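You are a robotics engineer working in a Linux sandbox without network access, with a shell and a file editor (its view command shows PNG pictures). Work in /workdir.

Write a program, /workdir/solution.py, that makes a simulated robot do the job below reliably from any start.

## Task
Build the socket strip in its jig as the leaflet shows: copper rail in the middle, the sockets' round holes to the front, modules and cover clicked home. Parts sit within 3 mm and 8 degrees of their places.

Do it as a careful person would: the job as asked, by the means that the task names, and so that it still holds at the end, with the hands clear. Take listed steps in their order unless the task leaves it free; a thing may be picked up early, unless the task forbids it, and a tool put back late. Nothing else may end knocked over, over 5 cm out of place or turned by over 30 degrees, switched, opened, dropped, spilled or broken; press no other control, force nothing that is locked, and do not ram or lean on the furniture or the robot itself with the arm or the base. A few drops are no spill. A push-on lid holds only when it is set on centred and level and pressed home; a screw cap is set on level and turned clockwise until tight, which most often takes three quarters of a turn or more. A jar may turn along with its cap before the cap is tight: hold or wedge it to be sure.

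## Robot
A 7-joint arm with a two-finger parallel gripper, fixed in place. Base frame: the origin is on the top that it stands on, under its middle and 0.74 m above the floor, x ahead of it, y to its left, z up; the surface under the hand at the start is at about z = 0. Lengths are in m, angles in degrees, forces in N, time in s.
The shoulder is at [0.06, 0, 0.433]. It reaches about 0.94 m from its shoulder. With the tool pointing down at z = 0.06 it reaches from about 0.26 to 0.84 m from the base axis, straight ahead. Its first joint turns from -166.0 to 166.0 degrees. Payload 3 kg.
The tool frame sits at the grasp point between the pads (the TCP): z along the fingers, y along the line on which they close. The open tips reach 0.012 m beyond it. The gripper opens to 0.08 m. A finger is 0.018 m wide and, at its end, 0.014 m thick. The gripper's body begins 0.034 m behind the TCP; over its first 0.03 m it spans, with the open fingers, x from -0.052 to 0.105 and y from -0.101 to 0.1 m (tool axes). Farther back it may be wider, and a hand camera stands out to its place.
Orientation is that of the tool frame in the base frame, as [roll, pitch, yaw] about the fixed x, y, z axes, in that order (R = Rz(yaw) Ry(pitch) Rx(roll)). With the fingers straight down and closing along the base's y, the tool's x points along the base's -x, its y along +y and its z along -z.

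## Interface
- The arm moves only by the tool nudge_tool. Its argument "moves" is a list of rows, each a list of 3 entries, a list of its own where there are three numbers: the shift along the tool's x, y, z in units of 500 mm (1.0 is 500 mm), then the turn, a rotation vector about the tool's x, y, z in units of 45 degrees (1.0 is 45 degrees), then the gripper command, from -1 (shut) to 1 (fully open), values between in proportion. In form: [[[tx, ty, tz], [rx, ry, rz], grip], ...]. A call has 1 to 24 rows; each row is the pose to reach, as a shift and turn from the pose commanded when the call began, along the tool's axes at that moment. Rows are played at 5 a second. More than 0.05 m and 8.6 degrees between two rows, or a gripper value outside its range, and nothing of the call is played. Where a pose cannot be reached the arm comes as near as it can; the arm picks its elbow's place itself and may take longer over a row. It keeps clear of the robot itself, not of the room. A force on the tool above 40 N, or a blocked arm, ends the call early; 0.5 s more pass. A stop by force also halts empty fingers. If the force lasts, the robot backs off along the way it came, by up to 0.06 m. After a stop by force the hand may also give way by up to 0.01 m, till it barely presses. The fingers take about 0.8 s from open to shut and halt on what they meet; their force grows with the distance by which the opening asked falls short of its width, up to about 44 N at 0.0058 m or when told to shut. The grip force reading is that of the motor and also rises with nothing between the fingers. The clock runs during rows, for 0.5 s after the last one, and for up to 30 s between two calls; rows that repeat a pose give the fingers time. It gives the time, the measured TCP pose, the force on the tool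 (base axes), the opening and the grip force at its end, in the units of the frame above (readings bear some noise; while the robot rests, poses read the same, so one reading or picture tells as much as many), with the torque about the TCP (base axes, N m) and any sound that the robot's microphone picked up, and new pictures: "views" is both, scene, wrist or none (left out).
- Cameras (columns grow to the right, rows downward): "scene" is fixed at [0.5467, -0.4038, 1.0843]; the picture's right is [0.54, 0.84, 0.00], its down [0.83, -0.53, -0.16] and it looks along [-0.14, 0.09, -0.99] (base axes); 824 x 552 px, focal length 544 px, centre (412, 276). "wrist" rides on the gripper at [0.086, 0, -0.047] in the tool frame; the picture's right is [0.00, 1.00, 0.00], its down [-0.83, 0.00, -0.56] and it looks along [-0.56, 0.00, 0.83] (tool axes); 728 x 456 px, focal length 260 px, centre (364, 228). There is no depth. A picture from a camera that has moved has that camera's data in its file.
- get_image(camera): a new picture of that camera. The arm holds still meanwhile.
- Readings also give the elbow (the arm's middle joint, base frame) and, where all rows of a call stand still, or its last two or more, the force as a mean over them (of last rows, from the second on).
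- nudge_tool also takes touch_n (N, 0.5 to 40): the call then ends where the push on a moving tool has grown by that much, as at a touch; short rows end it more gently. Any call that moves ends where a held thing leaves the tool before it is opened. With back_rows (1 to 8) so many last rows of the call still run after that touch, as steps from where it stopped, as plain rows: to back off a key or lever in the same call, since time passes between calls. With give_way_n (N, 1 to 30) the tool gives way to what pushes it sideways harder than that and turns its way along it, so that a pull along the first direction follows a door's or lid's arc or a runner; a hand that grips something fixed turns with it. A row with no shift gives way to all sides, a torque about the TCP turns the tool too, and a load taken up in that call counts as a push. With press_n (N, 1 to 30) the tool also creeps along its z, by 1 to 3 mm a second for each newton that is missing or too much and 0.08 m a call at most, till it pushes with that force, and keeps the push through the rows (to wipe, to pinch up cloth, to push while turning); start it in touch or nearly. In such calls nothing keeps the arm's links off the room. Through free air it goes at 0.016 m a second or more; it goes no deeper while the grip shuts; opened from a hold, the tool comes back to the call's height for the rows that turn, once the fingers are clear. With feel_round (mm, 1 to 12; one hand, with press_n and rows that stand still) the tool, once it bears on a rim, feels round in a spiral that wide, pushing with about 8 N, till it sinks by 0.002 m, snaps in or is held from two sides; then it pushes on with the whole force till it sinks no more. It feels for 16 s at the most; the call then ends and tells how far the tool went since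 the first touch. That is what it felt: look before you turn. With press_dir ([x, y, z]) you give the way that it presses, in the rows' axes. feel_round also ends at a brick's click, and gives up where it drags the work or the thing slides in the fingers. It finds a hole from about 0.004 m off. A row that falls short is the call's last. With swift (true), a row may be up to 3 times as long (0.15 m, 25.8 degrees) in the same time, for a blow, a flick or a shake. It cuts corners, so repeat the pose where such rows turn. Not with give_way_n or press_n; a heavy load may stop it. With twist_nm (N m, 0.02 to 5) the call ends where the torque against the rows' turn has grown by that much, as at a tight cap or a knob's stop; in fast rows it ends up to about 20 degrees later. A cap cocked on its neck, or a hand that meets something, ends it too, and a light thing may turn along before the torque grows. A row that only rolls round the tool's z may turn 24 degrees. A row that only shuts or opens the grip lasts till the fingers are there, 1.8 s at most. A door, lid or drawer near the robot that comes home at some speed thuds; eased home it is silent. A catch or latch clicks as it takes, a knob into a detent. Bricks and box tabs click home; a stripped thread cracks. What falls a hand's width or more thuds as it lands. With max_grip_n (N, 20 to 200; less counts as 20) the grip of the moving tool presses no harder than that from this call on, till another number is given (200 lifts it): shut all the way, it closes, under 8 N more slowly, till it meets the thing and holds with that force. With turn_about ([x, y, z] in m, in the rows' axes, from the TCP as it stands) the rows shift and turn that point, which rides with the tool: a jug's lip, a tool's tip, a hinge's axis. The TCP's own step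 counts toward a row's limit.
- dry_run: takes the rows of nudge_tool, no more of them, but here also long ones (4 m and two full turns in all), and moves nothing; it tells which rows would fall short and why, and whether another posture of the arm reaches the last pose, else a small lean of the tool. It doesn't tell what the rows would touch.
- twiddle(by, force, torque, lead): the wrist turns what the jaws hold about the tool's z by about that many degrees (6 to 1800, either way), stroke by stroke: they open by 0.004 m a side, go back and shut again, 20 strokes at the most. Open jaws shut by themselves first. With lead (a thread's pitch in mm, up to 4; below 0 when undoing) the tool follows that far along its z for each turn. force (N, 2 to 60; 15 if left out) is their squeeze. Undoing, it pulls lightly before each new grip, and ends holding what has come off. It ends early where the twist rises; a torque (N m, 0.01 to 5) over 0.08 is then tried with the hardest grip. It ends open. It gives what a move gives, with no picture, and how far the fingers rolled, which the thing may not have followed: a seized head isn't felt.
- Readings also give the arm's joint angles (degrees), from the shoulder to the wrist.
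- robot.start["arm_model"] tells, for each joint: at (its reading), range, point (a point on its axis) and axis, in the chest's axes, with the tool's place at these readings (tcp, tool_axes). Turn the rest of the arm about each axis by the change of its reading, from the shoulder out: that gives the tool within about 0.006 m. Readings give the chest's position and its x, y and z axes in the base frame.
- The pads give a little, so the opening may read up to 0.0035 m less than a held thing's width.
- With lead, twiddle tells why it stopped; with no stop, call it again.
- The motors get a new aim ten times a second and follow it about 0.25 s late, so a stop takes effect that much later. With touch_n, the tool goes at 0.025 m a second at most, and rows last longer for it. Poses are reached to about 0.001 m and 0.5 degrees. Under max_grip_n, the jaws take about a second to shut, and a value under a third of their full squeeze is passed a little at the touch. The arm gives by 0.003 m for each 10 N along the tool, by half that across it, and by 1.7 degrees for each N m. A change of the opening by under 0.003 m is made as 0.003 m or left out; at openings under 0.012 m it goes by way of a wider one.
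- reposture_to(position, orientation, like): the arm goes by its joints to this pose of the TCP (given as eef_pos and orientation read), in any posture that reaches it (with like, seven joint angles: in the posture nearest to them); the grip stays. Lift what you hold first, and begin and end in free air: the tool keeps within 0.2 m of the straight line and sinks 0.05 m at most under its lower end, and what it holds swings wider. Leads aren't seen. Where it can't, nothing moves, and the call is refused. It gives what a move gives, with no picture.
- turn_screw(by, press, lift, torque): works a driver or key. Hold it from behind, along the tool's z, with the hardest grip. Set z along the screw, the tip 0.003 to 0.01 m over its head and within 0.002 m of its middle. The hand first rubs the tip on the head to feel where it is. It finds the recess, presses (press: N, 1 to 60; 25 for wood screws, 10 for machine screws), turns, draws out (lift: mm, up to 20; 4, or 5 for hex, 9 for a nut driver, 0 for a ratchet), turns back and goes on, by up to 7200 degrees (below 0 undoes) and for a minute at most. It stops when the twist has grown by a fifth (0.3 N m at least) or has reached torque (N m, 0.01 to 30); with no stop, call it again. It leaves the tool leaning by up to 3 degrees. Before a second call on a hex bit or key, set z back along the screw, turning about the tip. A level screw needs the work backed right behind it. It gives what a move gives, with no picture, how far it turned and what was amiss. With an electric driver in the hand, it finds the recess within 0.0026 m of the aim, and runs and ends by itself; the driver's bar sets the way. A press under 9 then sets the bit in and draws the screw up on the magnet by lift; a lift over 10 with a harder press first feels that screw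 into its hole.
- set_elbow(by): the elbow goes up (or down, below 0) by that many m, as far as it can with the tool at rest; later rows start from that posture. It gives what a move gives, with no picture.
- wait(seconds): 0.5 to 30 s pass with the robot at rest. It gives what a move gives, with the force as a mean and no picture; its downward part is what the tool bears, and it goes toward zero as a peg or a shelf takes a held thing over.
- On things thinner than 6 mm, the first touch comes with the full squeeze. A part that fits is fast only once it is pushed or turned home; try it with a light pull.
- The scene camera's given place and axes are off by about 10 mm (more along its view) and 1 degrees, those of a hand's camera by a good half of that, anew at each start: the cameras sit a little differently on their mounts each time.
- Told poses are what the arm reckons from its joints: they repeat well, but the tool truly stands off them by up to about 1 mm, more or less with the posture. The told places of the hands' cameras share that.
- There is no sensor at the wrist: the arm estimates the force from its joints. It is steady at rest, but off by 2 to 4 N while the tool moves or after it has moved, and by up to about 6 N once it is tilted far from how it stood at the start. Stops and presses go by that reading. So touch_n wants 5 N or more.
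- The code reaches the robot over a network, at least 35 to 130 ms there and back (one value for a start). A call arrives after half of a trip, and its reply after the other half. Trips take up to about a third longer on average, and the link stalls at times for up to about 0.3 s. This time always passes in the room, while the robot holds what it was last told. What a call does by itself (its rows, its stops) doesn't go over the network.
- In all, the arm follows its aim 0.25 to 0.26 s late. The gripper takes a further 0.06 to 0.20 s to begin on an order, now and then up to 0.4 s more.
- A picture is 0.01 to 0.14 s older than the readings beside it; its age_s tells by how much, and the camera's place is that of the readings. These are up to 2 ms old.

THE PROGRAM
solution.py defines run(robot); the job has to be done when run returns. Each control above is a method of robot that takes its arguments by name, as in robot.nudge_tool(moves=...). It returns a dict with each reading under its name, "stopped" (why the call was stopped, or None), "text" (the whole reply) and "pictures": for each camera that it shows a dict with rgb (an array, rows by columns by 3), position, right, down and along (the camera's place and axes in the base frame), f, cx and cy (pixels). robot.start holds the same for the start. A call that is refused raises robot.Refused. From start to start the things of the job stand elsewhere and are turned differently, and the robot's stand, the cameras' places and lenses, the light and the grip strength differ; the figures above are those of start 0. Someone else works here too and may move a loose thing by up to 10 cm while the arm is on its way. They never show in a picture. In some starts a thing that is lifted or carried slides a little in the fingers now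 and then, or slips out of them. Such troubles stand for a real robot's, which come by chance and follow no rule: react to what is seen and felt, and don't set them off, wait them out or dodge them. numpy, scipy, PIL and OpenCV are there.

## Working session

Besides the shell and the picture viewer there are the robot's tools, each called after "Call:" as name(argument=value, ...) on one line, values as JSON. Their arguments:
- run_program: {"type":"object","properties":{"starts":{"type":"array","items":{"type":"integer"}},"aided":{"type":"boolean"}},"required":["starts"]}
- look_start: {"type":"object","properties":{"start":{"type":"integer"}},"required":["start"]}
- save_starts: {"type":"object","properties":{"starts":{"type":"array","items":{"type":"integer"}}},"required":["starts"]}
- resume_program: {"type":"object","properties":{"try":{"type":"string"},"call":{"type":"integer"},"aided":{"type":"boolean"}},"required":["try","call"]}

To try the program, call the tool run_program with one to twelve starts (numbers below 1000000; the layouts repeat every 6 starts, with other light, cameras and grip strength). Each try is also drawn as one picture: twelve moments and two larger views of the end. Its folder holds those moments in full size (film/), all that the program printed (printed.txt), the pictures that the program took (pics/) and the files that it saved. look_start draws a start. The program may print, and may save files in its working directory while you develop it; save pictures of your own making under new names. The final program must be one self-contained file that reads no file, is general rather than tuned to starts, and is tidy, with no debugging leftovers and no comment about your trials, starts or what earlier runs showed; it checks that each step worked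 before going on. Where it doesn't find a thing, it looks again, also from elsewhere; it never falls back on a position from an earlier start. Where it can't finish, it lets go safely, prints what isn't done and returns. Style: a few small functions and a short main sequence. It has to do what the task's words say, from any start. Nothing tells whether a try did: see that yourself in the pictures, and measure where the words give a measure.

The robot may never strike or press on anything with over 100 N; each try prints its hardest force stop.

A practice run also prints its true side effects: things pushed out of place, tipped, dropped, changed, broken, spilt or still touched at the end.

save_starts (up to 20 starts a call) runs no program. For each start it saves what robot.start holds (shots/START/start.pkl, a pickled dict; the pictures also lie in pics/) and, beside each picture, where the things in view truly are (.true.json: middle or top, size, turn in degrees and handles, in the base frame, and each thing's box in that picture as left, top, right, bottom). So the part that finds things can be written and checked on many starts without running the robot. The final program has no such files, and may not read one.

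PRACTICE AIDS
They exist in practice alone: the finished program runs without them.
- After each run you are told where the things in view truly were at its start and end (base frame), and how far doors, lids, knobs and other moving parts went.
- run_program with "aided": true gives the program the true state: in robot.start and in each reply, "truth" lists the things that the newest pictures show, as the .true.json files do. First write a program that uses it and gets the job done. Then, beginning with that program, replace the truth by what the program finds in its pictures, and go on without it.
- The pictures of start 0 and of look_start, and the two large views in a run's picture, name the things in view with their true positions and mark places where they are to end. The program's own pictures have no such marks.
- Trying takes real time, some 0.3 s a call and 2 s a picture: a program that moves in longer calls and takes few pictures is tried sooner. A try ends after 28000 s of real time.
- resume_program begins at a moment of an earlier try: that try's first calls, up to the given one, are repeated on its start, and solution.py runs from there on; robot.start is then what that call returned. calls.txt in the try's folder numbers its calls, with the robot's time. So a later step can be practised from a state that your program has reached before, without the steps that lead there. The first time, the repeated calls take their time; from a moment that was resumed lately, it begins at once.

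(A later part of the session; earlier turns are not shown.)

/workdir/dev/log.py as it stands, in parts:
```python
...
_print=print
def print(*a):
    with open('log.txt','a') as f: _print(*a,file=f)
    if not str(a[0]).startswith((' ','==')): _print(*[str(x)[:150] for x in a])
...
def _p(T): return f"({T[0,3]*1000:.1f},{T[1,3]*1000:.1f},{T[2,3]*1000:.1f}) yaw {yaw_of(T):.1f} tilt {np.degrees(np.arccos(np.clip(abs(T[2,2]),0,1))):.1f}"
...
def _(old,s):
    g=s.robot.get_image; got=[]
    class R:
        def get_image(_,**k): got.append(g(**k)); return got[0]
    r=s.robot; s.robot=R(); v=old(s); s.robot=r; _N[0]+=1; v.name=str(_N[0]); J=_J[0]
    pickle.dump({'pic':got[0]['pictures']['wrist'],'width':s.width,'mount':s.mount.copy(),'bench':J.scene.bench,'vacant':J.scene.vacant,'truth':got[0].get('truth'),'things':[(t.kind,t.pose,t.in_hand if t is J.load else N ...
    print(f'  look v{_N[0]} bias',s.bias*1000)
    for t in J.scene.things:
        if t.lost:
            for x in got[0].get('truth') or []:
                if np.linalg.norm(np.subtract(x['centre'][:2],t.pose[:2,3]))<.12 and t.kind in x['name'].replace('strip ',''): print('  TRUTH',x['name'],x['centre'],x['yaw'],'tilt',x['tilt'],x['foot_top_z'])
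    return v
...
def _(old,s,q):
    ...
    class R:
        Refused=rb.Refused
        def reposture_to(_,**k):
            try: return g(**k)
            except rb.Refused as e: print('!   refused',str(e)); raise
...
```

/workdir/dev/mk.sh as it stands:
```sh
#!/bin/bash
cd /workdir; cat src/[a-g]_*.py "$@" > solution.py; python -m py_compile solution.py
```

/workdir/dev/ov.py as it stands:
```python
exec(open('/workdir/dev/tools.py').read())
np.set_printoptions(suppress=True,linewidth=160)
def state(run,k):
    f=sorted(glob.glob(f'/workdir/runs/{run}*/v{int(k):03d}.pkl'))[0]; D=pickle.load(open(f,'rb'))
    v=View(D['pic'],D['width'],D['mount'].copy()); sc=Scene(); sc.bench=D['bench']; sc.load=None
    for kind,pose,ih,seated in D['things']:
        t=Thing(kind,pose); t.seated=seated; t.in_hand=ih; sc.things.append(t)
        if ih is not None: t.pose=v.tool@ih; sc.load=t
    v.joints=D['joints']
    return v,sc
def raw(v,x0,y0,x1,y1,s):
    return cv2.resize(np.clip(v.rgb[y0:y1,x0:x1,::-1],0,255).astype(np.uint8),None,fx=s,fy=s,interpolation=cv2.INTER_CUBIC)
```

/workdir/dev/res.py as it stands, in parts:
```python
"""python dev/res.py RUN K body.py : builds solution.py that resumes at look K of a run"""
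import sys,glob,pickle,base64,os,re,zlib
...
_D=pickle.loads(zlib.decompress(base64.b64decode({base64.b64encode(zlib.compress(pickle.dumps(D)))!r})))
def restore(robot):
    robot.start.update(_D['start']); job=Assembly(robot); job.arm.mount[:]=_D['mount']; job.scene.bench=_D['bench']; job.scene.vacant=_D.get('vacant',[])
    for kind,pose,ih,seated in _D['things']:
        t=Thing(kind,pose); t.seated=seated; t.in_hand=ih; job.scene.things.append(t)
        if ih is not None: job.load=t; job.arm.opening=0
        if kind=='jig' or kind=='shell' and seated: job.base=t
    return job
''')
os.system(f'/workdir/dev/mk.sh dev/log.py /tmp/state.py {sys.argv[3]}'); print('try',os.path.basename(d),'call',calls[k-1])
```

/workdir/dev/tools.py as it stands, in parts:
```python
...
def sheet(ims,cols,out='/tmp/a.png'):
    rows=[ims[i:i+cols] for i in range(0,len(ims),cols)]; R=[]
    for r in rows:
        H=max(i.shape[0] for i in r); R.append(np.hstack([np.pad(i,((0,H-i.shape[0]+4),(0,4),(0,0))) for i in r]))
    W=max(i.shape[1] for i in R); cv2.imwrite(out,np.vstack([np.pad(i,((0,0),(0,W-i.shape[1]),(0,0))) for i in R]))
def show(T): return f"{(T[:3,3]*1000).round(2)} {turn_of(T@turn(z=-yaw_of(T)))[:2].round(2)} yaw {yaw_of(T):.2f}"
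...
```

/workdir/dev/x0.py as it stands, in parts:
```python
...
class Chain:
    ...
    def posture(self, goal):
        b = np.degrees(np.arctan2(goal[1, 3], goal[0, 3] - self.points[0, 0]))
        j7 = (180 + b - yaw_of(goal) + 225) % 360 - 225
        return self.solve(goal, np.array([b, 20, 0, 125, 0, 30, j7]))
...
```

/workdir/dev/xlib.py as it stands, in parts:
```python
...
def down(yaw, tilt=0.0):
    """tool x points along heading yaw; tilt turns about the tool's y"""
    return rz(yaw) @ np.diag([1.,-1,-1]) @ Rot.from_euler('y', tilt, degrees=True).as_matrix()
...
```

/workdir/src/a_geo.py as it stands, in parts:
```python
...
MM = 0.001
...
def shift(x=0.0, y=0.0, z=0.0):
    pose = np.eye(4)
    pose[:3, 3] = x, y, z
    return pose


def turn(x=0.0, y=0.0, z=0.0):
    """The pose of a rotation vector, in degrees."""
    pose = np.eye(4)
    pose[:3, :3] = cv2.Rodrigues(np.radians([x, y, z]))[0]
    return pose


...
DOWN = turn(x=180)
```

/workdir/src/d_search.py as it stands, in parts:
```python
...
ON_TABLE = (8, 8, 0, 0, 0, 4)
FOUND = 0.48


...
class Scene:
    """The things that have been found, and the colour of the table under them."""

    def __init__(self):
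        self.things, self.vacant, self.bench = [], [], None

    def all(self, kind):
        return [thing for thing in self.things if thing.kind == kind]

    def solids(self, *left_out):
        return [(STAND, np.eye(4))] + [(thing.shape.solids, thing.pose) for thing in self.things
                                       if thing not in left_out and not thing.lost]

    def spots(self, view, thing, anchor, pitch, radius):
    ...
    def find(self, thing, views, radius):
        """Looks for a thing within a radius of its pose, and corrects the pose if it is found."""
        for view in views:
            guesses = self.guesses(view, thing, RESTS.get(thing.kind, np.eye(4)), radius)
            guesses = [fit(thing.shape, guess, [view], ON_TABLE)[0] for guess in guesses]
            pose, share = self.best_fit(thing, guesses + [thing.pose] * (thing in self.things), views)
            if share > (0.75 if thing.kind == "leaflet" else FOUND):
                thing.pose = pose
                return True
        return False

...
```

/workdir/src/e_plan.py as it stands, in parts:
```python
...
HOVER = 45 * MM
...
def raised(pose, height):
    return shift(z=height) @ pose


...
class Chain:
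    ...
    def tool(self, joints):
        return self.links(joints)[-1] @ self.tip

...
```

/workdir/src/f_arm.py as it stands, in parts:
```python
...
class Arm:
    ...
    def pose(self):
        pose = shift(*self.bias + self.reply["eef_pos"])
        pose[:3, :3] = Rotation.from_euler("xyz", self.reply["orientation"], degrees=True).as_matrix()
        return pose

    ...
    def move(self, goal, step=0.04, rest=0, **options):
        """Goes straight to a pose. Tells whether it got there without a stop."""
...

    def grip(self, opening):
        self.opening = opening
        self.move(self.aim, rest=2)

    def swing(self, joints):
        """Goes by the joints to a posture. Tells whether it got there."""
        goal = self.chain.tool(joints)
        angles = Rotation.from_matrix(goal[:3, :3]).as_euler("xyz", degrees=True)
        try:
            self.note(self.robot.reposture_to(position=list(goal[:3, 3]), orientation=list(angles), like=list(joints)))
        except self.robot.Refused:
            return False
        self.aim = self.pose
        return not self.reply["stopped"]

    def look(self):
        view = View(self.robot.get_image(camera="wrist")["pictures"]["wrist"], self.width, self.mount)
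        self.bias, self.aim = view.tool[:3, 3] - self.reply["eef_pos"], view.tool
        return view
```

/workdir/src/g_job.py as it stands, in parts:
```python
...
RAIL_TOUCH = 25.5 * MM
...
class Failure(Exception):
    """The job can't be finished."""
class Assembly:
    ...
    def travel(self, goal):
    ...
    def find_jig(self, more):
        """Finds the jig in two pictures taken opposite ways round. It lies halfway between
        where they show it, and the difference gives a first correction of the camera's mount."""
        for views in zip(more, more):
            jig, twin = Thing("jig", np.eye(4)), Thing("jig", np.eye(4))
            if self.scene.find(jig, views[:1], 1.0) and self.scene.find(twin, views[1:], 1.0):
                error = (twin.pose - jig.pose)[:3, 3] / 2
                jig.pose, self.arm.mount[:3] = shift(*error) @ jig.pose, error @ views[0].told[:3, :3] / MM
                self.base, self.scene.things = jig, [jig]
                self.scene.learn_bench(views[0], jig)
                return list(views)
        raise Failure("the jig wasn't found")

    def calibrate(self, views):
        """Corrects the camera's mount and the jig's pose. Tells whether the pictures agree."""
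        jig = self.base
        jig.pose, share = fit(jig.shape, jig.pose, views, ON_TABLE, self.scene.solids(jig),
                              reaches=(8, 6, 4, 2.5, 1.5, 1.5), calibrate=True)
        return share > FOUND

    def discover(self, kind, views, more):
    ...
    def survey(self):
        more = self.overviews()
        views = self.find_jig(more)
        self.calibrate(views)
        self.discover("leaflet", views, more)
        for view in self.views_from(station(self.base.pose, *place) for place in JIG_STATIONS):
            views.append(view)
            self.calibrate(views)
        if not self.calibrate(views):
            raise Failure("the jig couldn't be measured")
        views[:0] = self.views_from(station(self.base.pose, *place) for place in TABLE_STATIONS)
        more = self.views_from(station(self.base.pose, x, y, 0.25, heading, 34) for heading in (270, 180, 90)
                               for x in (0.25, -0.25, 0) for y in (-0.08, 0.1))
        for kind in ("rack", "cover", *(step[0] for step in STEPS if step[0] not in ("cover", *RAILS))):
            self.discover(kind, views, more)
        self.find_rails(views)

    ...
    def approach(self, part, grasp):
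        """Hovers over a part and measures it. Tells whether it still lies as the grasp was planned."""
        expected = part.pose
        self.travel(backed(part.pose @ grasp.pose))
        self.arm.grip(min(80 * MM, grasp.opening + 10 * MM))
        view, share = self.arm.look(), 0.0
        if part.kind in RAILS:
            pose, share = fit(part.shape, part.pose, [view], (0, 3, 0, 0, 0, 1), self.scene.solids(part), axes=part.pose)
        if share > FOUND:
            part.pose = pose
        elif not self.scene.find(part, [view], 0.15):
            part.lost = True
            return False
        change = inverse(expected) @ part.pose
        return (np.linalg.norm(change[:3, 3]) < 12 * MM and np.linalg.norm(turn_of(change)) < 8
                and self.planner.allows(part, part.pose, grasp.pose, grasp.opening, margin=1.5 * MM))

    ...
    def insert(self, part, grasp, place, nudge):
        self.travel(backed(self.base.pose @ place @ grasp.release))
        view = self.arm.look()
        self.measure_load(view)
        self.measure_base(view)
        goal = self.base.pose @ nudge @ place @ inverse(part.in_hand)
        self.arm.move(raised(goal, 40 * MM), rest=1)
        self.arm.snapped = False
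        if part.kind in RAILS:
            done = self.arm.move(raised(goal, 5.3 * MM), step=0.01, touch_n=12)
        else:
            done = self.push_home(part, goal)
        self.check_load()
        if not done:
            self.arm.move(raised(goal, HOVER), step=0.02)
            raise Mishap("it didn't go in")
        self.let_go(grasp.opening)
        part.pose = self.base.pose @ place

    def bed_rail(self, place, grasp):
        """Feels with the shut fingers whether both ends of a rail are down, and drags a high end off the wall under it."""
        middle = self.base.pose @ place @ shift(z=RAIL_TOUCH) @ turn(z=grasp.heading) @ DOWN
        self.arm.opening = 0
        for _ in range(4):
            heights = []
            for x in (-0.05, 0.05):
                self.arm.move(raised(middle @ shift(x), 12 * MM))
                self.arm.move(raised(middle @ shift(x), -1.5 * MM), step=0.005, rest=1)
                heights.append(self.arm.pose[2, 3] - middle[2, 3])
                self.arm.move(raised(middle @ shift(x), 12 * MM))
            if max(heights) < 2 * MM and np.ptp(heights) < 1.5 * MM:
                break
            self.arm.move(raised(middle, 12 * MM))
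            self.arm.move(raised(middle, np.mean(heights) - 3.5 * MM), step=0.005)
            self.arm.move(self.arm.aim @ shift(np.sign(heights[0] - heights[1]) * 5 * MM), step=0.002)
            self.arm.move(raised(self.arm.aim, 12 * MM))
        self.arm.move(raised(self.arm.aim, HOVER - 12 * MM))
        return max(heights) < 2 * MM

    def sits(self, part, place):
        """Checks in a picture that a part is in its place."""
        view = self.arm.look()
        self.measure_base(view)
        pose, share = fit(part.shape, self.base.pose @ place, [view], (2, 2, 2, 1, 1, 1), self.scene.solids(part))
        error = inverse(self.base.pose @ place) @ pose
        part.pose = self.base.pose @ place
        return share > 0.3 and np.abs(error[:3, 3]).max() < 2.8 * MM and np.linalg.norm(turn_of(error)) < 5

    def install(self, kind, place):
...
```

```bash
cd /workdir; python - <<'E'
import re
def sub(f,a,b,n=1):
    s=open(f).read(); assert s.count(a)>=1,(f,a); open(f,'w').write(s.replace(a,b) if n==0 else s.replace(a,b,n))
d='src/d_search.py'
sub(d,"FOUND = 0.48\n","")
sub(d,'''    """The things that have been found, and the colour of the table under them."""

    def __init__(self):
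        self.things, self.vacant, self.bench = [], [], None
''','''    """The things that have been found, the colour of the table under them, and the share
    of a thing's edges that has to be seen in this light for it to count as found."""

    def __init__(self):
        self.things, self.vacant, self.bench, self.enough = [], [], None, 0.4
''')
sub(d,'if share > (0.75 if thing.kind == "leaflet" else FOUND):','if share > self.enough * (1.35 if thing.kind == "leaflet" else 1):')
g='src/g_job.py'
sub(g,'''                error = (twin.pose - jig.pose)[:3, 3] / 2
                jig.pose''','''                error = (twin.pose - jig.pose)[:3, 3] / 2
                if np.linalg.norm(error) > 40 * MM or jig.pose[:3, 0] @ twin.pose[:3, 0] < 0.99:
                    continue
                jig.pose''')
sub(g,'''        """Corrects the camera's mount and the jig's pose. Tells whether the pictures agree."""
''','''        """Corrects the camera's mount and the jig's pose, and learns how well edges show."""
''')
sub(g,"        return share > FOUND\n","        self.scene.enough = 0.64 * share\n        if share < 0.45:\n            raise Failure(\"the jig couldn't be measured\")\n")
sub(g,'''        if not self.calibrate(views):
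            raise Failure("the jig couldn't be measured")
''','''        self.calibrate(views)
''')
sub(g,"        if share > FOUND:\n","        if share > self.scene.enough:\n")
f='src/f_arm.py'
sub(f,'''    def grip(self, opening):''','''    def settle(self, goal, **options):
        """Goes to a pose, then makes up for what the joints fall short by."""
        arrived = self.move(goal, rest=1, **options)
        for _ in range(3):
            miss = (self.pose - goal)[:3, 3] * [1, 1, 0]
            if not arrived or np.linalg.norm(miss) < 0.5 * MM:
                break
            self.aim = shift(*0.7 * miss) @ goal
            arrived = self.move(goal, rest=1)
        return arrived

    def grip(self, opening):''')
sub(f,'''        """Goes by the joints to a posture. Tells whether it got there."""''','''        """Goes by the joints to a posture, or in short straight moves if that is refused. Tells whether it got there."""''')
sub(f,'''        except self.robot.Refused:
            return False
''','''        except self.robot.Refused:
            path = np.linspace(self.joints, joints, 2 + int(np.abs(joints - self.joints).max() / 15))[1:]
            return all(self.move(self.chain.tool(posture)) for posture in path)
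''')
sub(g,"        self.arm.move(raised(goal, 40 * MM), rest=1)\n","        self.arm.settle(raised(goal, 40 * MM))\n")
sub(g,"done = self.arm.move(raised(goal, 5.3 * MM), step=0.01, touch_n=12)","done = self.arm.settle(raised(goal, 5.3 * MM), step=0.01, touch_n=12)")
s=open(g).read()
a=s.index("    def bed_rail"); b=s.index("    def sits")
s=s[:a]+'''    def height_at(self, touch):
        """How far above a pose the shut fingers meet something."""
        self.arm.move(raised(touch, 12 * MM))
        self.arm.move(raised(touch, -1.5 * MM), step=0.005, rest=1)
        height = self.arm.pose[2, 3] - touch[2, 3]
        self.arm.move(raised(touch, 12 * MM))
        return height

    def bed_rail(self, place, grasp):
        """Feels whether both ends of a rail are down. A high end is pinched into line and drawn off the wall under it."""
        middle = self.base.pose @ place @ shift(z=RAIL_TOUCH) @ turn(z=grasp.heading) @ DOWN
        for draw in (0, 2, 2, -3, None):
            self.arm.opening = 0
            heights = [self.height_at(middle @ shift(x)) for x in (-0.05, 0.05)]
            bedded = max(heights) < 2 * MM and np.ptp(heights) < 1.5 * MM
            if bedded or draw is None:
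                self.arm.move(raised(self.arm.aim, HOVER - 12 * MM))
                return bedded
            side = np.sign(heights[1] - heights[0])
            pinch = raised(middle @ shift(side * 0.05), 1.5 * MM)
            self.arm.opening = grasp.opening
            self.arm.move(raised(pinch, 10 * MM), rest=1)
            self.arm.settle(pinch, step=0.005)
            self.arm.grip(0)
            self.arm.settle(pinch @ shift(-side * draw * MM))
            self.arm.grip(grasp.opening)
            self.arm.move(raised(pinch, 10 * MM))

'''+s[b:]
open(g,'w').write(s)
l='dev/log.py'
sub(l,"'vacant':J.scene.vacant,","'vacant':J.scene.vacant,'enough':J.scene.enough,'lost':[t.lost for t in J.scene.things],")
sub('dev/res.py',"    return job\n","    job.scene.enough=_D.get('enough',.46)\n    for t,l in zip(job.scene.things,_D.get('lost',())): t.lost=l\n    return job\n")
sub('dev/ov.py',"sc.load=None\n","sc.load=None; sc.enough=D.get('enough',.46); v.truth=D.get('truth')\n")
E
cat > /tmp/b.py <<'E'
def run(robot):
    job=restore(robot); arm=job.arm; arm.opening=arm.width; arm.look()
    for t in job.scene.all('socket'):
        if t.pose[2,3]>.005: t.seated=True
    job.install('socket',shift(102.5*MM,0,4*MM))
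E
python dev/res.py 021_start29 35 /tmp/b.py
```

```text
try 021_start29 call 206
```

Call:
resume_program(try="021_start29", call=206, aided=true)

```text
start 29: the program crashed; ended at 326 s after 5 calls; force stops 0; side effects: none; picture: runs/028_start29/film.png
truly, at the start (base frame, m): bottom shell middle [0.247, -0.371, 0.007], turned 8.0 degrees; brass rail middle [0.4, -0.13, 0.013], turned 0.0 degrees; copper rail middle [0.4, -0.1, 0.013], turned 0.0 degrees; brass rail middle [0.4, -0.16, 0.013], turned 0.0 degrees; cord boot middle [0.704, -0.178, 0.014], turned 43.0 degrees; socket module middle [0.147, -0.232, 0.018], turned 31.0 degrees; socket module middle [0.01, -0.209, 0.018], turned -38.0 degrees; socket module middle [0.225, -0.058, 0.018], turned 7.0 degrees; socket module middle [0.209, -0.126, 0.018], turned 2.0 degrees; switch module middle [0.654, -0.3, 0.019], turned 3.0 degrees; breaker module middle [0.701, -0.245, 0.02], turned 8.0 degrees; charger module middle [0.619, -0.114, 0.018], turned 13.0 degrees; surge module middle [0.623, -0.198, 0.018], turned -3.0 degrees; strip cover middle [0.633, -0.378, 0.016], turned 5.0 degrees; leaflet middle [0.477, 0.042, 0.133], turned 1.0 degrees
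truly, at the end (base frame, m): bottom shell middle [0.408, -0.25, 0.015], turned 0.0 degrees; brass rail middle [0.433, -0.265, 0.019], turned 0.0 degrees; copper rail middle [0.433, -0.25, 0.019], turned 0.0 degrees; brass rail middle [0.433, -0.235, 0.019], turned 0.0 degrees; cord boot middle [0.704, -0.178, 0.014], turned 43.0 degrees; socket module middle [0.365, -0.25, 0.031], turned 0.0 degrees; socket module middle [0.41, -0.25, 0.031], turned 0.0 degrees; socket module middle [0.225, -0.058, 0.018], turned 7.0 degrees; socket module middle [0.456, -0.25, 0.03], turned 0.0 degrees; switch module middle [0.654, -0.3, 0.019], turned 3.0 degrees; breaker module middle [0.701, -0.245, 0.02], turned 8.0 degrees; charger module middle [0.619, -0.114, 0.018], turned 13.0 degrees; surge module middle [0.623, -0.198, 0.018], turned -3.0 degrees; strip cover middle [0.633, -0.378, 0.016], turned 5.0 degrees; leaflet middle [0.477, 0.042, 0.133], turned 1.0 degrees
 above exception, another exception occurred:

Traceback (most recent call last):
  File "solution.py", line 1202, in run
    job.install('socket',shift(102.5*MM,0,4*MM))
    ~~~~~~~~~~~^^^^^^^^^^^^^^^^^^^^^^^^^^^^^^^^^
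  File "solution.py", line 1119, in <lambda>
    old=getattr(cls,name); setattr(cls,name,lambda s,*a,**k:f(old,s,*a,**k))
                                                            ~^^^^^^^^^^^^^^
  File "solution.py", line 1179, in _
    def _(old,s,kind,place): print('==',kind,f'real {time.time()-_T0:.0f}s'); return old(s,kind,place)
                                                                                     ~~~^^^^^^^^^^^^^^
  File "solution.py", line 1075, in install
    if not self.approach(part, grasp):
           ~~~~~~~~~~~~~^^^^^^^^^^^^^
  File "solution.py", line 932, in approach
    self.travel(backed(part.pose @ grasp.pose))
    ~~~~~~~~~~~^^^^^^^^^^^^^^^^^^^^^^^^^^^^^^^^
  File "solution.py", line 806, in travel
    arrived = self.arm.swing(joints)
  File "solution.py", line 1119, in <lambda>
    old=getattr(cls,name); setattr(cls,name,lambda s,*a,**k:f(old,s,*a,**k))
                                                            ~^^^^^^^^^^^^^^
  File "solution.py", line 1150, in _
    s.robot=R(); r=old(s,q); s.robot=rb; print('    swing' if r else '!   swing',q.round(),'off',np.abs(s.joints-q).max().round(),f'z{s.pose[2,3]*1000:.0f}',_tail(s)); return r
                   ~~~^^^^^
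  File "solution.py", line 768, in swing
    return all(self.move(self.chain.tool(posture)) for posture in path)
  File "solution.py", line 768, in <genexpr>
    return all(self.move(self.chain.tool(posture)) for posture in path)
               ~~~~~~~~~^^^^^^^^^^^^^^^^^^^^^^^^^^
  File "solution.py", line 1119, in <lambda>
    old=getattr(cls,name); setattr(cls,name,lambda s,*a,**k:f(old,s,*a,**k))
                                                            ~^^^^^^^^^^^^^^
  File "solution.py", line 1141, in _
    r=old(s,goal,*a,**k); print('    move',sys._getframe(2).f_code.co_name,_d(goal,s.pose),_tail(s)); return r
  File "solution.py", line 740, in move
    self.note(self.robot.nudge_tool(moves=rows + rows[-1:] * rest, **options))
              ^^^^^^^^^^^^^^^^^^^^^
AttributeError: 'R' object has no attribute 'nudge_tool'
```

```bash
cd /workdir; cut -c1-170 runs/028*/log.txt | head -70
```

```text
  look v1 bias [ 0.8 -0.5  0.2]
== socket real 1s
  plan socket (226.0,-58.2,-0.0) yaw 7.4 tilt 0.0 (0, 0, 20, 0) via 3s
    swing [-32.  24.  -0. 141.  -0.  15. -32.] off 0.0 z127 t321 F[-0.1, -0.6, 1.2] w58.3 g0.1
    swing [ -58.   26.    9.  156.  -35.    9. -108.] off 0.0 z77 t324 F[0.9, 0.3, 1.7] w58.3 g0.1
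    swing [ -83.   28.   19.  171.  -69.    3. -183.] off 2.0 z92 t326 F[1.1, 0.0, 1.4] w58.3 g0.1
!   refused it found no way there; nothing moved
```

```bash
cd /workdir; sed -i 's/^        Refused=rb.Refused$/        Refused=rb.Refused; nudge_tool=staticmethod(rb.nudge_tool)/' dev/log.py; python dev/res.py 021_start29 35 /tmp/b.py
```

```text
try 021_start29 call 206
```

Call:
resume_program(try="021_start29", call=206)

```text
start 29: the program ran to its end; ended at 401 s after 58 calls; force stops 0; side effects: none; picture: runs/029_start29/film.png
truly, at the start (base frame, m): bottom shell middle [0.247, -0.371, 0.007], turned 8.0 degrees; brass rail middle [0.4, -0.13, 0.013], turned 0.0 degrees; copper rail middle [0.4, -0.1, 0.013], turned 0.0 degrees; brass rail middle [0.4, -0.16, 0.013], turned 0.0 degrees; cord boot middle [0.704, -0.178, 0.014], turned 43.0 degrees; socket module middle [0.147, -0.232, 0.018], turned 31.0 degrees; socket module middle [0.01, -0.209, 0.018], turned -38.0 degrees; socket module middle [0.225, -0.058, 0.018], turned 7.0 degrees; socket module middle [0.209, -0.126, 0.018], turned 2.0 degrees; switch module middle [0.654, -0.3, 0.019], turned 3.0 degrees; breaker module middle [0.701, -0.245, 0.02], turned 8.0 degrees; charger module middle [0.619, -0.114, 0.018], turned 13.0 degrees; surge module middle [0.623, -0.198, 0.018], turned -3.0 degrees; strip cover middle [0.633, -0.378, 0.016], turned 5.0 degrees; leaflet middle [0.477, 0.042, 0.133], turned 1.0 degrees
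truly, at the end (base frame, m): bottom shell middle [0.408, -0.25, 0.015], turned 0.0 degrees; cord boot middle [0.704, -0.178, 0.014], turned 43.0 degrees; socket module middle [0.364, -0.25, 0.031], turned 0.0 degrees; socket module middle [0.41, -0.25, 0.031], turned 0.0 degrees; socket module middle [0.502, -0.25, 0.03], turned 0.0 degrees; socket module middle [0.456, -0.25, 0.03], turned 0.0 degrees; switch module middle [0.654, -0.3, 0.019], turned 3.0 degrees; breaker module middle [0.701, -0.245, 0.02], turned 8.0 degrees; charger module middle [0.619, -0.114, 0.018], turned 13.0 degrees; surge module middle [0.623, -0.198, 0.018], turned -3.0 degrees; strip cover middle [0.633, -0.378, 0.016], turned 5.0 degrees; leaflet middle [0.477, 0.042, 0.133], turned 1.0 degrees
!   refused it found no way there; nothing moved
!   refused it found no way there; nothing moved
```

```bash
cd /workdir; cut -c1-170 runs/029*/log.txt | head -70
```

```text
  look v1 bias [ 0.8 -0.5  0.2]
== socket real 1s
  plan socket (226.0,-58.2,-0.0) yaw 7.4 tilt 0.0 (0, 0, 20, 0) via 3s
    swing [-32.  24.  -0. 141.  -0.  15. -32.] off 0.0 z127 t321 F[-0.7, -0.6, 1.4] w58.3 g0.1
    swing [ -58.   26.    9.  156.  -35.    9. -108.] off 0.0 z77 t324 F[1.9, -0.9, 1.9] w58.3 g0.1
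    swing [ -83.   28.   19.  171.  -69.    3. -183.] off 2.0 z92 t326 F[1.0, -0.5, 1.7] w58.3 g0.1
!   refused it found no way there; nothing moved
    move <genexpr> [ 0.7  0.2  0.3  0.1  0.4 -0.1] t327 F[0.7, -0.8, 1.7] w58.3 g0.0
    move <genexpr> [0.1 0.1 0.1 0.1 0.4 0.1] t328 F[-0.5, 0.2, 2.9] w58.3 g0.0
    swing [ -63.   32.    4.  170.  -59.   -7. -189.] off 24.0 z72 t328 F[-0.5, 0.2, 2.9] w58.3 g0.0
    move grip [-0.   0.   0.2  0.1  0.3  0.1] t329 F[-0.6, 0.0, 2.7] w68.0 g0.0
  look v2 bias [ 0.6 -0.5  0.3]
  find socket [0.65] (226.2,-58.0,-0.0) yaw 7.2 tilt 0.0 [ 0.3  0.1  0.   0.  -0.  -0.2] 1s
    move take [ 0.5  0.5  0.3 -0.1 -0.2  0.1] t332 F[-0.5, 0.1, 2.8] w58.3 g0.0
    move take [-0.1  0.1 -0.  -0.1 -0.2 -0. ] t334 F[0.9, 0.1, 1.8] w58.3 g0.1
    move grip [ 0.1  0.2 -0.9 -0.3 -0.2  0.1] t336 F[0.1, -0.7, 6.1] w49.0 g37.2
    move take [ 0.8  0.7  0.2 -0.  -0.2 -0. ] t338 F[0.8, 0.2, 0.0] w49.0 g38.0
    swing [ -24.   37.  -30.  161.  -99.  -28. -143.] off 1.0 z92 t341 F[-0.8, 0.5, 1.8] w49.0 g37.8
!   refused it found no way there; nothing moved
    move <genexpr> [ 0.2  0.8 -0.  -0.2  0.  -0.2] t342 F[-0.1, 0.1, 1.7] w49.0 g37.7
    move <genexpr> [-0.1  0.1  0.8 -0.4 -0.1 -0.3] t344 F[0.8, 0.1, 0.8] w49.0 g37.4
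    move <genexpr> [ 0.5  0.6  0.  -0.1  0.1 -0.4] t345 F[0.8, 0.3, -0.1] w49.0 g37.2
    move <genexpr> [ 0.4  0.4 -0.2 -0.2  0.3 -0. ] t346 F[1.4, -0.2, 0.6] w49.0 g37.6
    move <genexpr> [ 0.1 -0.1 -0.2  0.   0.2 -0.2] t348 F[0.6, 0.6, 0.0] w49.0 g37.4
    move <genexpr> [-0.6 -0.6 -0.4  0.2  0.5 -0.2] t349 F[0.0, -0.6, 1.9] w49.0 g37.2
    move <genexpr> [ 0.  -0.5 -0.2  0.1  0.2 -0.4] t350 F[1.6, -2.0, 0.2] w49.0 g37.7
    move <genexpr> [-0.4 -0.6 -0.9  0.1  0.1 -0.3] t351 F[-0.1, -0.5, 0.8] w49.0 g37.5
    move <genexpr> [-0.8 -0.5 -0.1  0.1 -0.1 -0.2] t353 F[-0.3, -1.3, 0.1] w49.0 g37.7
    move <genexpr> [-0.8  0.  -0.2  0.5  0.2 -0.4] t354 F[0.2, -0.6, -0.2] w49.0 g37.0
    move <genexpr> [-0.2 -0.1 -0.8  0.4  0.1 -0.3] t355 F[1.3, 0.3, 1.7] w49.0 g37.1
    move <genexpr> [-0.3  0.5 -0.9  0.1 -0.4 -0.3] t356 F[0.0, -0.1, 0.9] w49.0 g37.3
    move <genexpr> [ 0.1  0.2 -0.9  0.2 -0.3 -0.2] t358 F[-0.5, 1.1, 0.5] w49.0 g37.2
    move <genexpr> [ 0.5  0.8 -0.3  0.2 -0.1 -0.3] t359 F[1.2, 1.1, 0.2] w49.0 g37.4
    move <genexpr> [ 0.7  0.8 -0.9 -0.1 -0.1 -0.1] t360 F[0.8, -0.2, 1.0] w49.0 g37.4
    move <genexpr> [ 1.   0.2 -0.5  0.2 -0.1 -0.3] t361 F[0.1, -1.7, 0.4] w49.0 g37.3
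    move <genexpr> [ 0.8 -0.5 -0.7  0.  -0.1 -0.2] t363 F[0.9, 0.1, 1.7] w49.0 g37.6
    swing [-67.   5.   1. 136.   6.  59. 101.] off 72.0 z273 t363 F[0.9, 0.1, 1.7] w49.0 g37.6
    swing [-72.  34.   5. 132.   4.  33. 101.] off 3.0 z72 t366 F[0.7, 1.2, 0.0] w49.0 g38.0
    move set_down [ 1.3 -0.2 -0.2 -0.1 -0.3  0.1] t366 F[1.4, -0.4, 2.3] w49.0 g37.2
    move set_down [ 0.7 -0.8 -1.8 -0.  -0.3  0.1] t368 F[-0.2, 0.8, 3.4] w49.0 g37.2 stopped=stopped in row 3: the force on the tool changed by as much as was asked; the 
    move grip [ 0.   0.   0.1 -0.  -0.   0. ] t369 F[-0.3, 0.6, 1.9] w58.0 g0.1
    move let_go [-0.8 -0.   0.2 -0.  -0.   0. ] t371 F[-1.1, -0.8, 2.1] w58.0 g0.0
  plan socket (239.7,-372.2,-0.0) yaw 8.0 tilt 0.0 (180, 0, 0, 0)  0s
    swing [-64.  31.  -0. 148.  -0.   2. -72.] off 1.0 z75 t376 F[0.3, 0.3, 1.1] w58.0 g0.0
    move grip [ 0.  0. -0. -0. -0. -0.] t377 F[0.4, 0.1, 1.0] w68.0 g0.0
  look v3 bias [ 0.8 -0.5  0.2]
  find socket [0.62] (240.6,-371.8,-0.0) yaw 8.0 tilt 0.0 [ 0.9  0.4 -0.   0.  -0.   0. ] 1s
    move take [ 0.3  0.1 -0.8  0.1  0.4 -0.3] t380 F[1.2, 0.0, 0.4] w58.0 g0.1
    move take [ 0.5 -0.  -0.1  0.   0.4 -0.3] t382 F[0.5, 1.1, 2.1] w58.0 g0.0
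    move grip [ 0.5 -0.1 -0.2  0.1  0.4 -0.3] t384 F[0.2, 0.9, 2.2] w45.4 g39.0
    move take [ 0.5  0.4 -0.4  0.1  0.4 -0.3] t385 F[1.4, 0.8, 1.6] w45.4 g38.8
    swing [-29.  31.  -0. 133.  -0.  16. -29.] off 0.0 z107 t388 F[-0.4, 0.8, 0.4] w45.4 g39.0
    swing [-29.  35.  -0. 131.  -0.  14. -29.] off 0.0 z87 t389 F[0.1, 0.7, 1.3] w45.4 g39.1
  look v4 bias [ 0.9 -0.6  0.5]
  load [ 0.6  0.4 -0.5 -0.  -0.1 -0.2] [(0.6, [0.6, 0.4, -0.5, -0.0, -0.1, -0.2]), (0.61, [0.9, 0.4, -0.6, -0.0, -0.3, -0.1])]
  base [ 0.   0.1 -0.  -0.  -0.  -0. ] 0.7
    move settle [-0.5  0.4 -0.3 -0.2 -0.   0. ] t390 F[0.6, 0.4, 1.2] w45.4 g38.3
    move settle [ 0.4 -0.1 -0.  -0.1 -0.1  0. ] t392 F[0.5, 0.8, 1.0] w45.4 g38.9
    move push_home [-0.1  0.2 -1.5  0.2 -0.3  0. ] t394 F[1.3, 0.8, 3.7] w45.4 g38.9
    move push_home [-0.4  0.1 -2.9  0.2 -0.3  0. ] t394 F[-0.7, 1.2, 6.5] w45.4 g38.3
    move push_home [-0.4 -0.1 -3.5  0.2 -0.3  0. ] t395 F[0.0, 2.5, 8.7] w45.4 g38.5
    move push_home [-0.2 -0.  -5.   0.3 -0.4  0.1] t396 F[0.5, 1.3, 11.4] w45.4 g38.2
    move push_home [-0.7 -0.  -6.4  0.2 -0.3 -0.1] t397 F[-1.9, 3.8, 14.3] w45.4 g39.0
    move push_home [-0.4 -0.  -4.4  0.2 -0.3  0. ] t398 F[0.6, 2.0, 9.3] w45.4 g38.4 heard=snap
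    move grip [-0.3  0.1 -4.4  0.2 -0.2  0. ] t400 F[1.3, 0.6, 0.0] w58.3 g0.1
    move let_go [ 0.2  0.3 -0.1  0.2 -0.2  0. ] t401 F[0.3, 0.5, 2.4] w58.3 g0.1
  look v5 bias [ 0.9 -0.4  0.4]
  base [-0.2 -0.  -0.   0.   0.   0.1] 0.72
  sits socket [-0.   0.1  0.2 -0.1 -0.4 -0.2] 0.75
```

```bash
cd /workdir; grep -n "look\|TRUTH" runs/021_start21/log.txt | tail -12 | cut -c1-120; grep -n "look\|TRUTH" runs/019_start18/log.txt | tail -14 | cut -c1-120; ls runs/02[3-7]*/v*.pkl | wc -l; cat dev/pics.py
```

```text
121:  look v20 bias [ 0.4 -1.4  0.3]
122:  TRUTH brass rail [0.45, -0.08, 0.013] 0.0 tilt 0 [0.006, 0.019]
123:  TRUTH brass rail [0.455, -0.133, 0.002] 0.0 tilt 90 [0.0, 0.005]
127:  look v21 bias [ 0.2 -0.7  0.5]
128:  TRUTH brass rail [0.45, -0.08, 0.013] 0.0 tilt 0 [0.006, 0.019]
129:  TRUTH brass rail [0.455, -0.133, 0.002] 0.0 tilt 90 [0.0, 0.005]
132:  look v22 bias [ 0.9 -0.9  0.3]
133:  TRUTH brass rail [0.45, -0.08, 0.013] 0.0 tilt 0 [0.006, 0.019]
134:  TRUTH brass rail [0.455, -0.133, 0.002] 0.0 tilt 90 [0.0, 0.005]
137:  look v23 bias [ 0.6 -0.9  0.4]
138:  TRUTH brass rail [0.45, -0.08, 0.013] 0.0 tilt 0 [0.006, 0.019]
139:  TRUTH brass rail [0.455, -0.133, 0.002] 0.0 tilt 90 [0.0, 0.005]
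101:  look v21 bias [-1.   0.4  0.5]
105:  look v22 bias [-0.6 -0.5  0.2]
108:  look v23 bias [-0.7 -0.1  0.1]
111:  look v24 bias [-1.2  0.5  0.1]
115:  look v25 bias [-1.  -0.5 -0.1]
119:  look v26 bias [-0.7 -0.1  0.2]
122:  look v27 bias [-1.2  0.3  0.5]
125:  look v28 bias [-0.9 -0.5 -0.1]
128:  look v29 bias [-0.9 -0.   0.3]
131:  look v30 bias [-1.1  0.   0.2]
135:  look v31 bias [-0.9 -0.4  0.2]
138:  look v32 bias [-0.7 -0.   0.3]
141:  look v33 bias [-0.8  0.1  0.3]
144:  look v34 bias [-1.3 -0.2  0.1]
24
exec(open('/workdir/dev/tools.py').read())
d=sys.argv[1]; sc=float(sys.argv[2]); cols=int(sys.argv[3]); ims=[]
for k in sys.argv[4:]:
    f=sorted(glob.glob(f'/workdir/runs/{d}*/v{int(k):03d}*.pkl'))[0]; D=pickle.load(open(f,'rb'))
    im=cv2.resize(np.ascontiguousarray(D['pic']['rgb'][...,::-1]),None,fx=sc,fy=sc,interpolation=cv2.INTER_CUBIC if sc>1 else cv2.INTER_AREA)
    cv2.putText(im,os.path.basename(f)[:-4],(5,15),0,.5,(255,0,255),1); ims.append(im)
sheet(ims,cols)
```

```bash
cd /workdir; python - <<'E'
exec(open('/workdir/dev/ov.py').read())
ims=[]
for run,k in (('021_start21',20),('021_start21',21),('019_start18',22),('019_start18',25)):
    v,sc=state(run,k); ims.append(raw(v,0,0,728,456,1))
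sheet(ims,2)
E
for r in 023 024 025 026 027; do echo $r $(ls runs/$r*/v*.pkl | wc -l); done
```

```text
023 5
024 1
025 7
026 6
027 5
```

View /tmp/a.png

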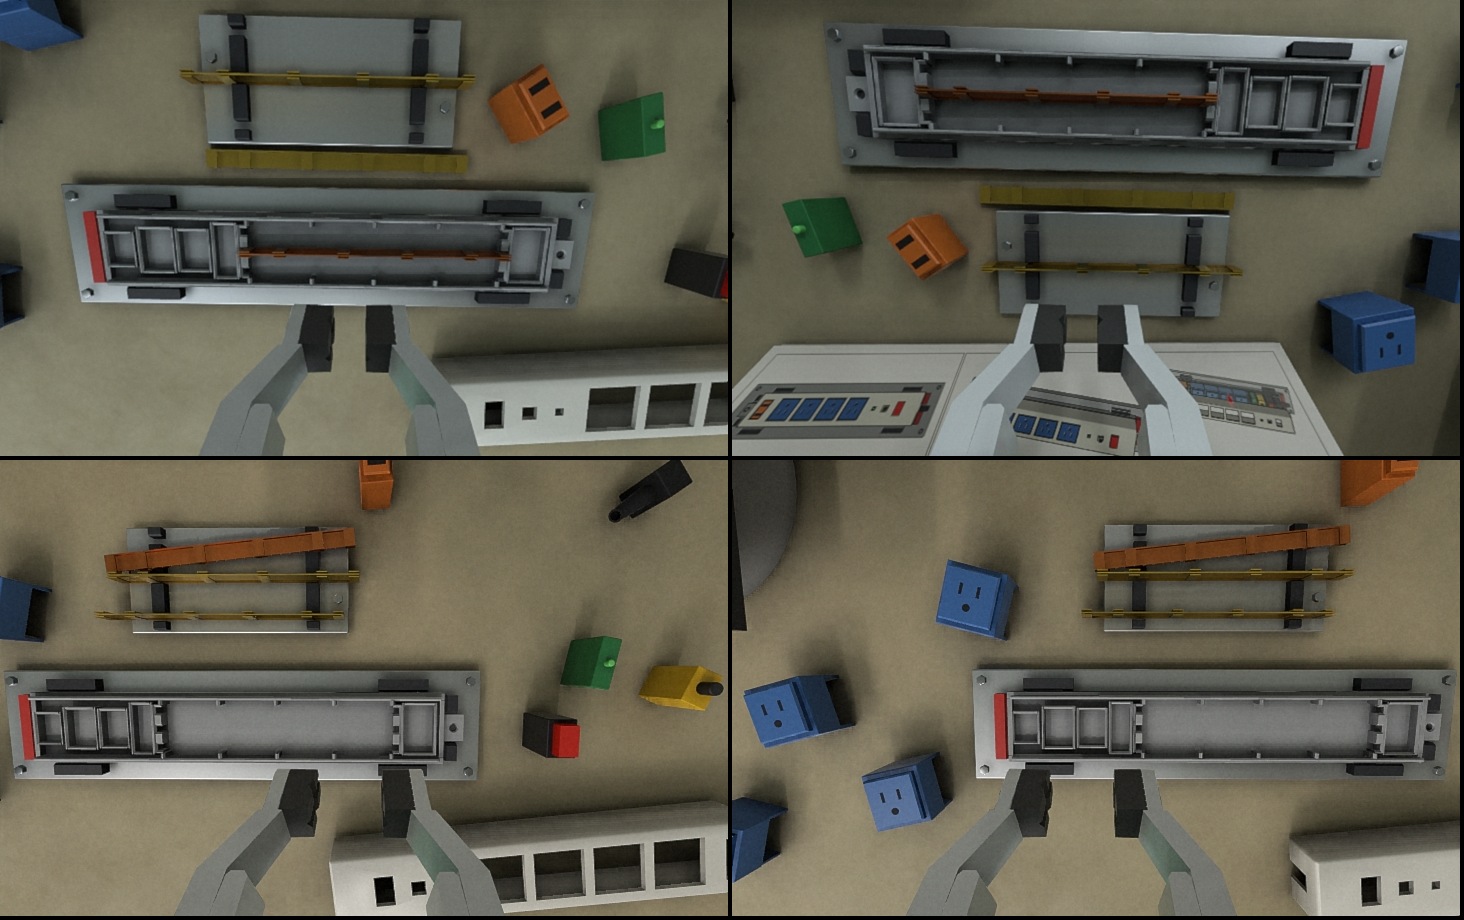

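```bash
cd /workdir; python - <<'E'
exec(open('/workdir/dev/ov.py').read())
ims=[]
for run,k in (('025',2),('026',6),('027',2),('027',3)):
    v,sc=state(run,k); ims.append(raw(v,0,0,728,456,1)); print(run,k,[(x['centre'],x['yaw'],x['tilt']) for x in v.truth or [] if 'copper' in x['name']],show(v.tool))
sheet(ims,2)
E
```

```text
025 2 [([0.484, -0.2, 0.019], 0.0, 0)] [ 339.79 -135.25   30.44] [-179.98    0.13] yaw 179.96
026 6 [([0.249, -0.315, 0.06], 0.0, 90)] [ 277.48 -317.1    69.87] [-180.      0.21] yaw 179.93
027 2 [([0.608, -0.151, 0.028], 0.0, 90)] [ 636.75 -153.27   38.03] [179.87  -0.35] yaw 179.89
027 3 [([0.609, -0.143, 0.007], 0.0, 0)] [ 637.99 -149.39   23.59] [-179.47    0.26] yaw 179.92
```

View /tmp/a.png

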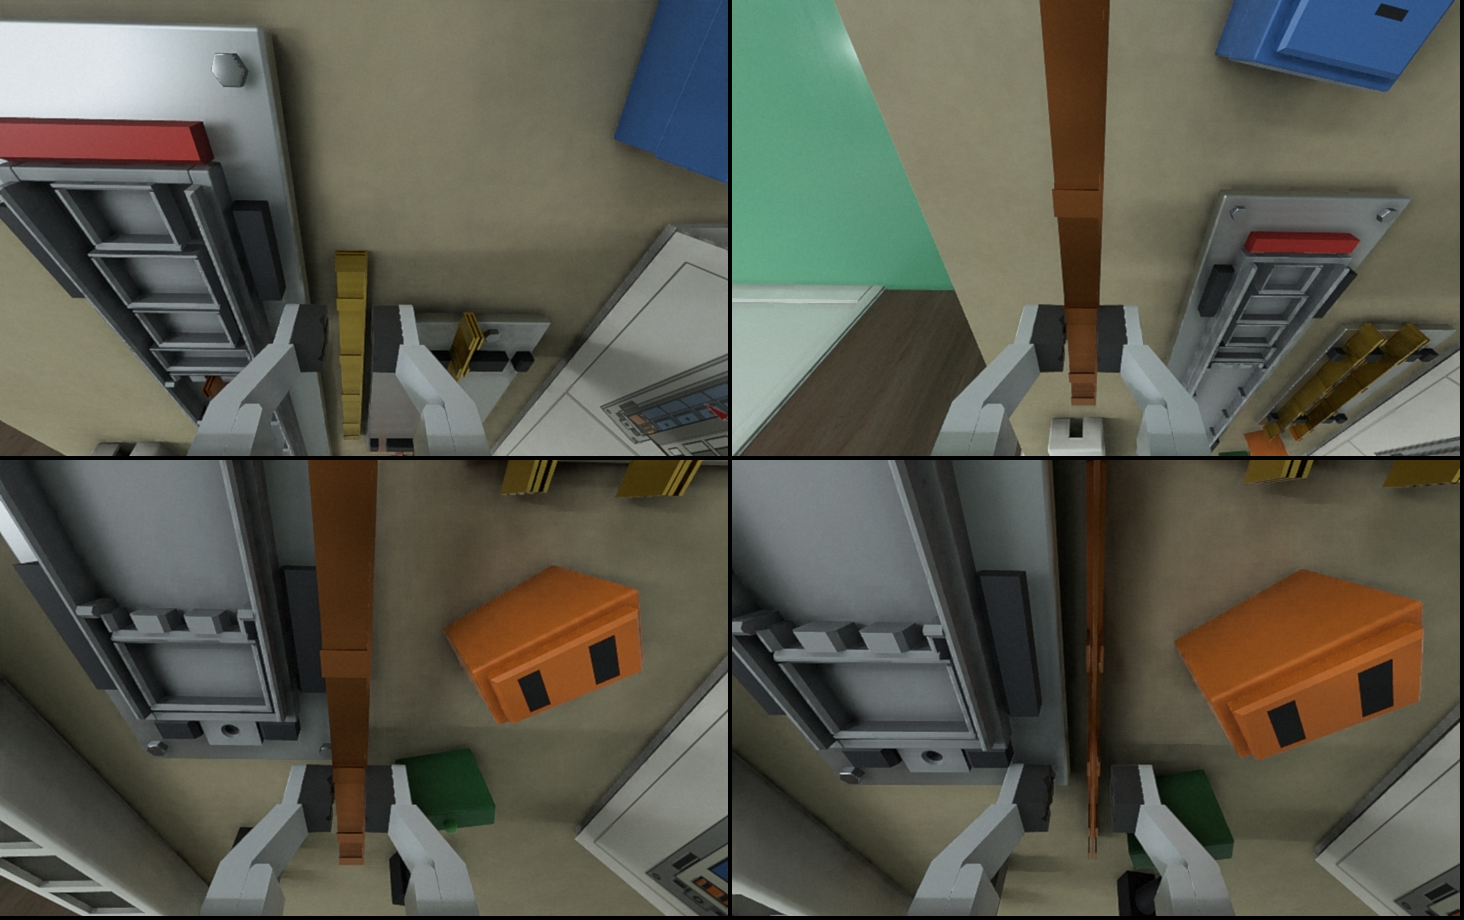

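```bash
cd /workdir; cat > /tmp/b.py <<'E'
def tr(robot):
    for x in robot.get_image(camera='wrist').get('truth') or []:
        if 'brass' in x['name'] and x['centre'][2]<.005: _print('  T',x['centre'],x['yaw'],x['tilt'],x['foot_top_z']); return x
def run(robot):
    job=restore(robot); arm=job.arm; arm.opening=0; arm.look(); x=tr(robot)
    for n,pitch,dx in ((5,0,-20),(5,0,20),(10,0,-20),(3,0,20),(5,20,-20),(5,20,20)):
        T=shift(*x['centre'][:2],.0165)@turn(z=90)@DOWN@turn(y=pitch)
        if pitch: T=shift(0,0,.002)@T@shift(.009*np.cos(np.radians(pitch))-.0,0,0)
        job.travel(raised(T,.05)); arm.move(raised(T,.004),rest=1)
        arm.move(arm.aim,rest=4,press_n=n); arm.aim=arm.pose; _print(n,pitch,dx,_p(arm.pose),arm.reply['wrist_force'],arm.reply['stopped'])
        arm.move(shift(dx*MM)@arm.aim,step=.002,press_n=n); arm.aim=arm.pose; _print('   ',_p(arm.pose),arm.reply['wrist_force'],arm.reply['stopped'])
        arm.move(raised(arm.aim,.05)); x=tr(robot) or x
E
python dev/res.py 021_start21 20 /tmp/b.py
```

```text
try 021_start21 call 77
```

Call:
resume_program(try="021_start21", call=77, aided=true)

```text
start 21: the program crashed; ended at 130 s after 2 calls; force stops 0; side effects: none; picture: runs/030_start21/film.png
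truly, at the start (base frame, m): bottom shell middle [0.299, -0.324, 0.007], turned 3.0 degrees; brass rail middle [0.45, -0.08, 0.013], turned 0.0 degrees; copper rail middle [0.45, -0.05, 0.013], turned 0.0 degrees; brass rail middle [0.45, -0.11, 0.013], turned 0.0 degrees; cord boot middle [0.753, -0.107, 0.014], turned -20.0 degrees; socket module middle [0.176, -0.239, 0.018], turned -9.0 degrees; socket module middle [0.057, -0.269, 0.018], turned 16.0 degrees; socket module middle [0.25, -0.034, 0.018], turned 13.0 degrees; socket module middle [0.185, -0.089, 0.018], turned 4.0 degrees; switch module middle [0.736, -0.212, 0.019], turned -3.0 degrees; breaker module middle [0.788, -0.229, 0.02], turned -24.0 degrees; charger module middle [0.585, -0.096, 0.018], turned 35.0 degrees; surge module middle [0.659, -0.109, 0.018], turned 14.0 degrees; strip cover middle [0.704, -0.315, 0.016], turned 4.0 degrees
truly, at the end (base frame, m): bottom shell middle [0.458, -0.2, 0.015], turned 0.0 degrees; brass rail middle [0.45, -0.08, 0.013], turned 0.0 degrees; copper rail middle [0.484, -0.2, 0.019], turned 0.0 degrees; brass rail middle [0.483, -0.185, 0.019], turned 0.0 degrees; cord boot middle [0.753, -0.107, 0.014], turned -20.0 degrees; socket module middle [0.176, -0.239, 0.018], turned -9.0 degrees; socket module middle [0.057, -0.269, 0.018], turned 16.0 degrees; socket module middle [0.25, -0.034, 0.018], turned 13.0 degrees; socket module middle [0.185, -0.089, 0.018], turned 4.0 degrees; switch module middle [0.736, -0.212, 0.019], turned -3.0 degrees; breaker module middle [0.788, -0.229, 0.02], turned -24.0 degrees; charger module middle [0.585, -0.096, 0.018], turned 35.0 degrees; surge module middle [0.659, -0.109, 0.018], turned 14.0 degrees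; strip cover middle [0.704, -0.315, 0.016], turned 4.0 degrees; leaflet middle [0.514, 0.086, 0.133], turned 1.0 degrees
Traceback (most recent call last):
  File "solution.py", line 1204, in run
    T=shift(*x['centre'][:2],.0165)@turn(z=90)@DOWN@turn(y=pitch)
             ~^^^^^^^^^^
TypeError: 'NoneType' object is not subscriptable
```

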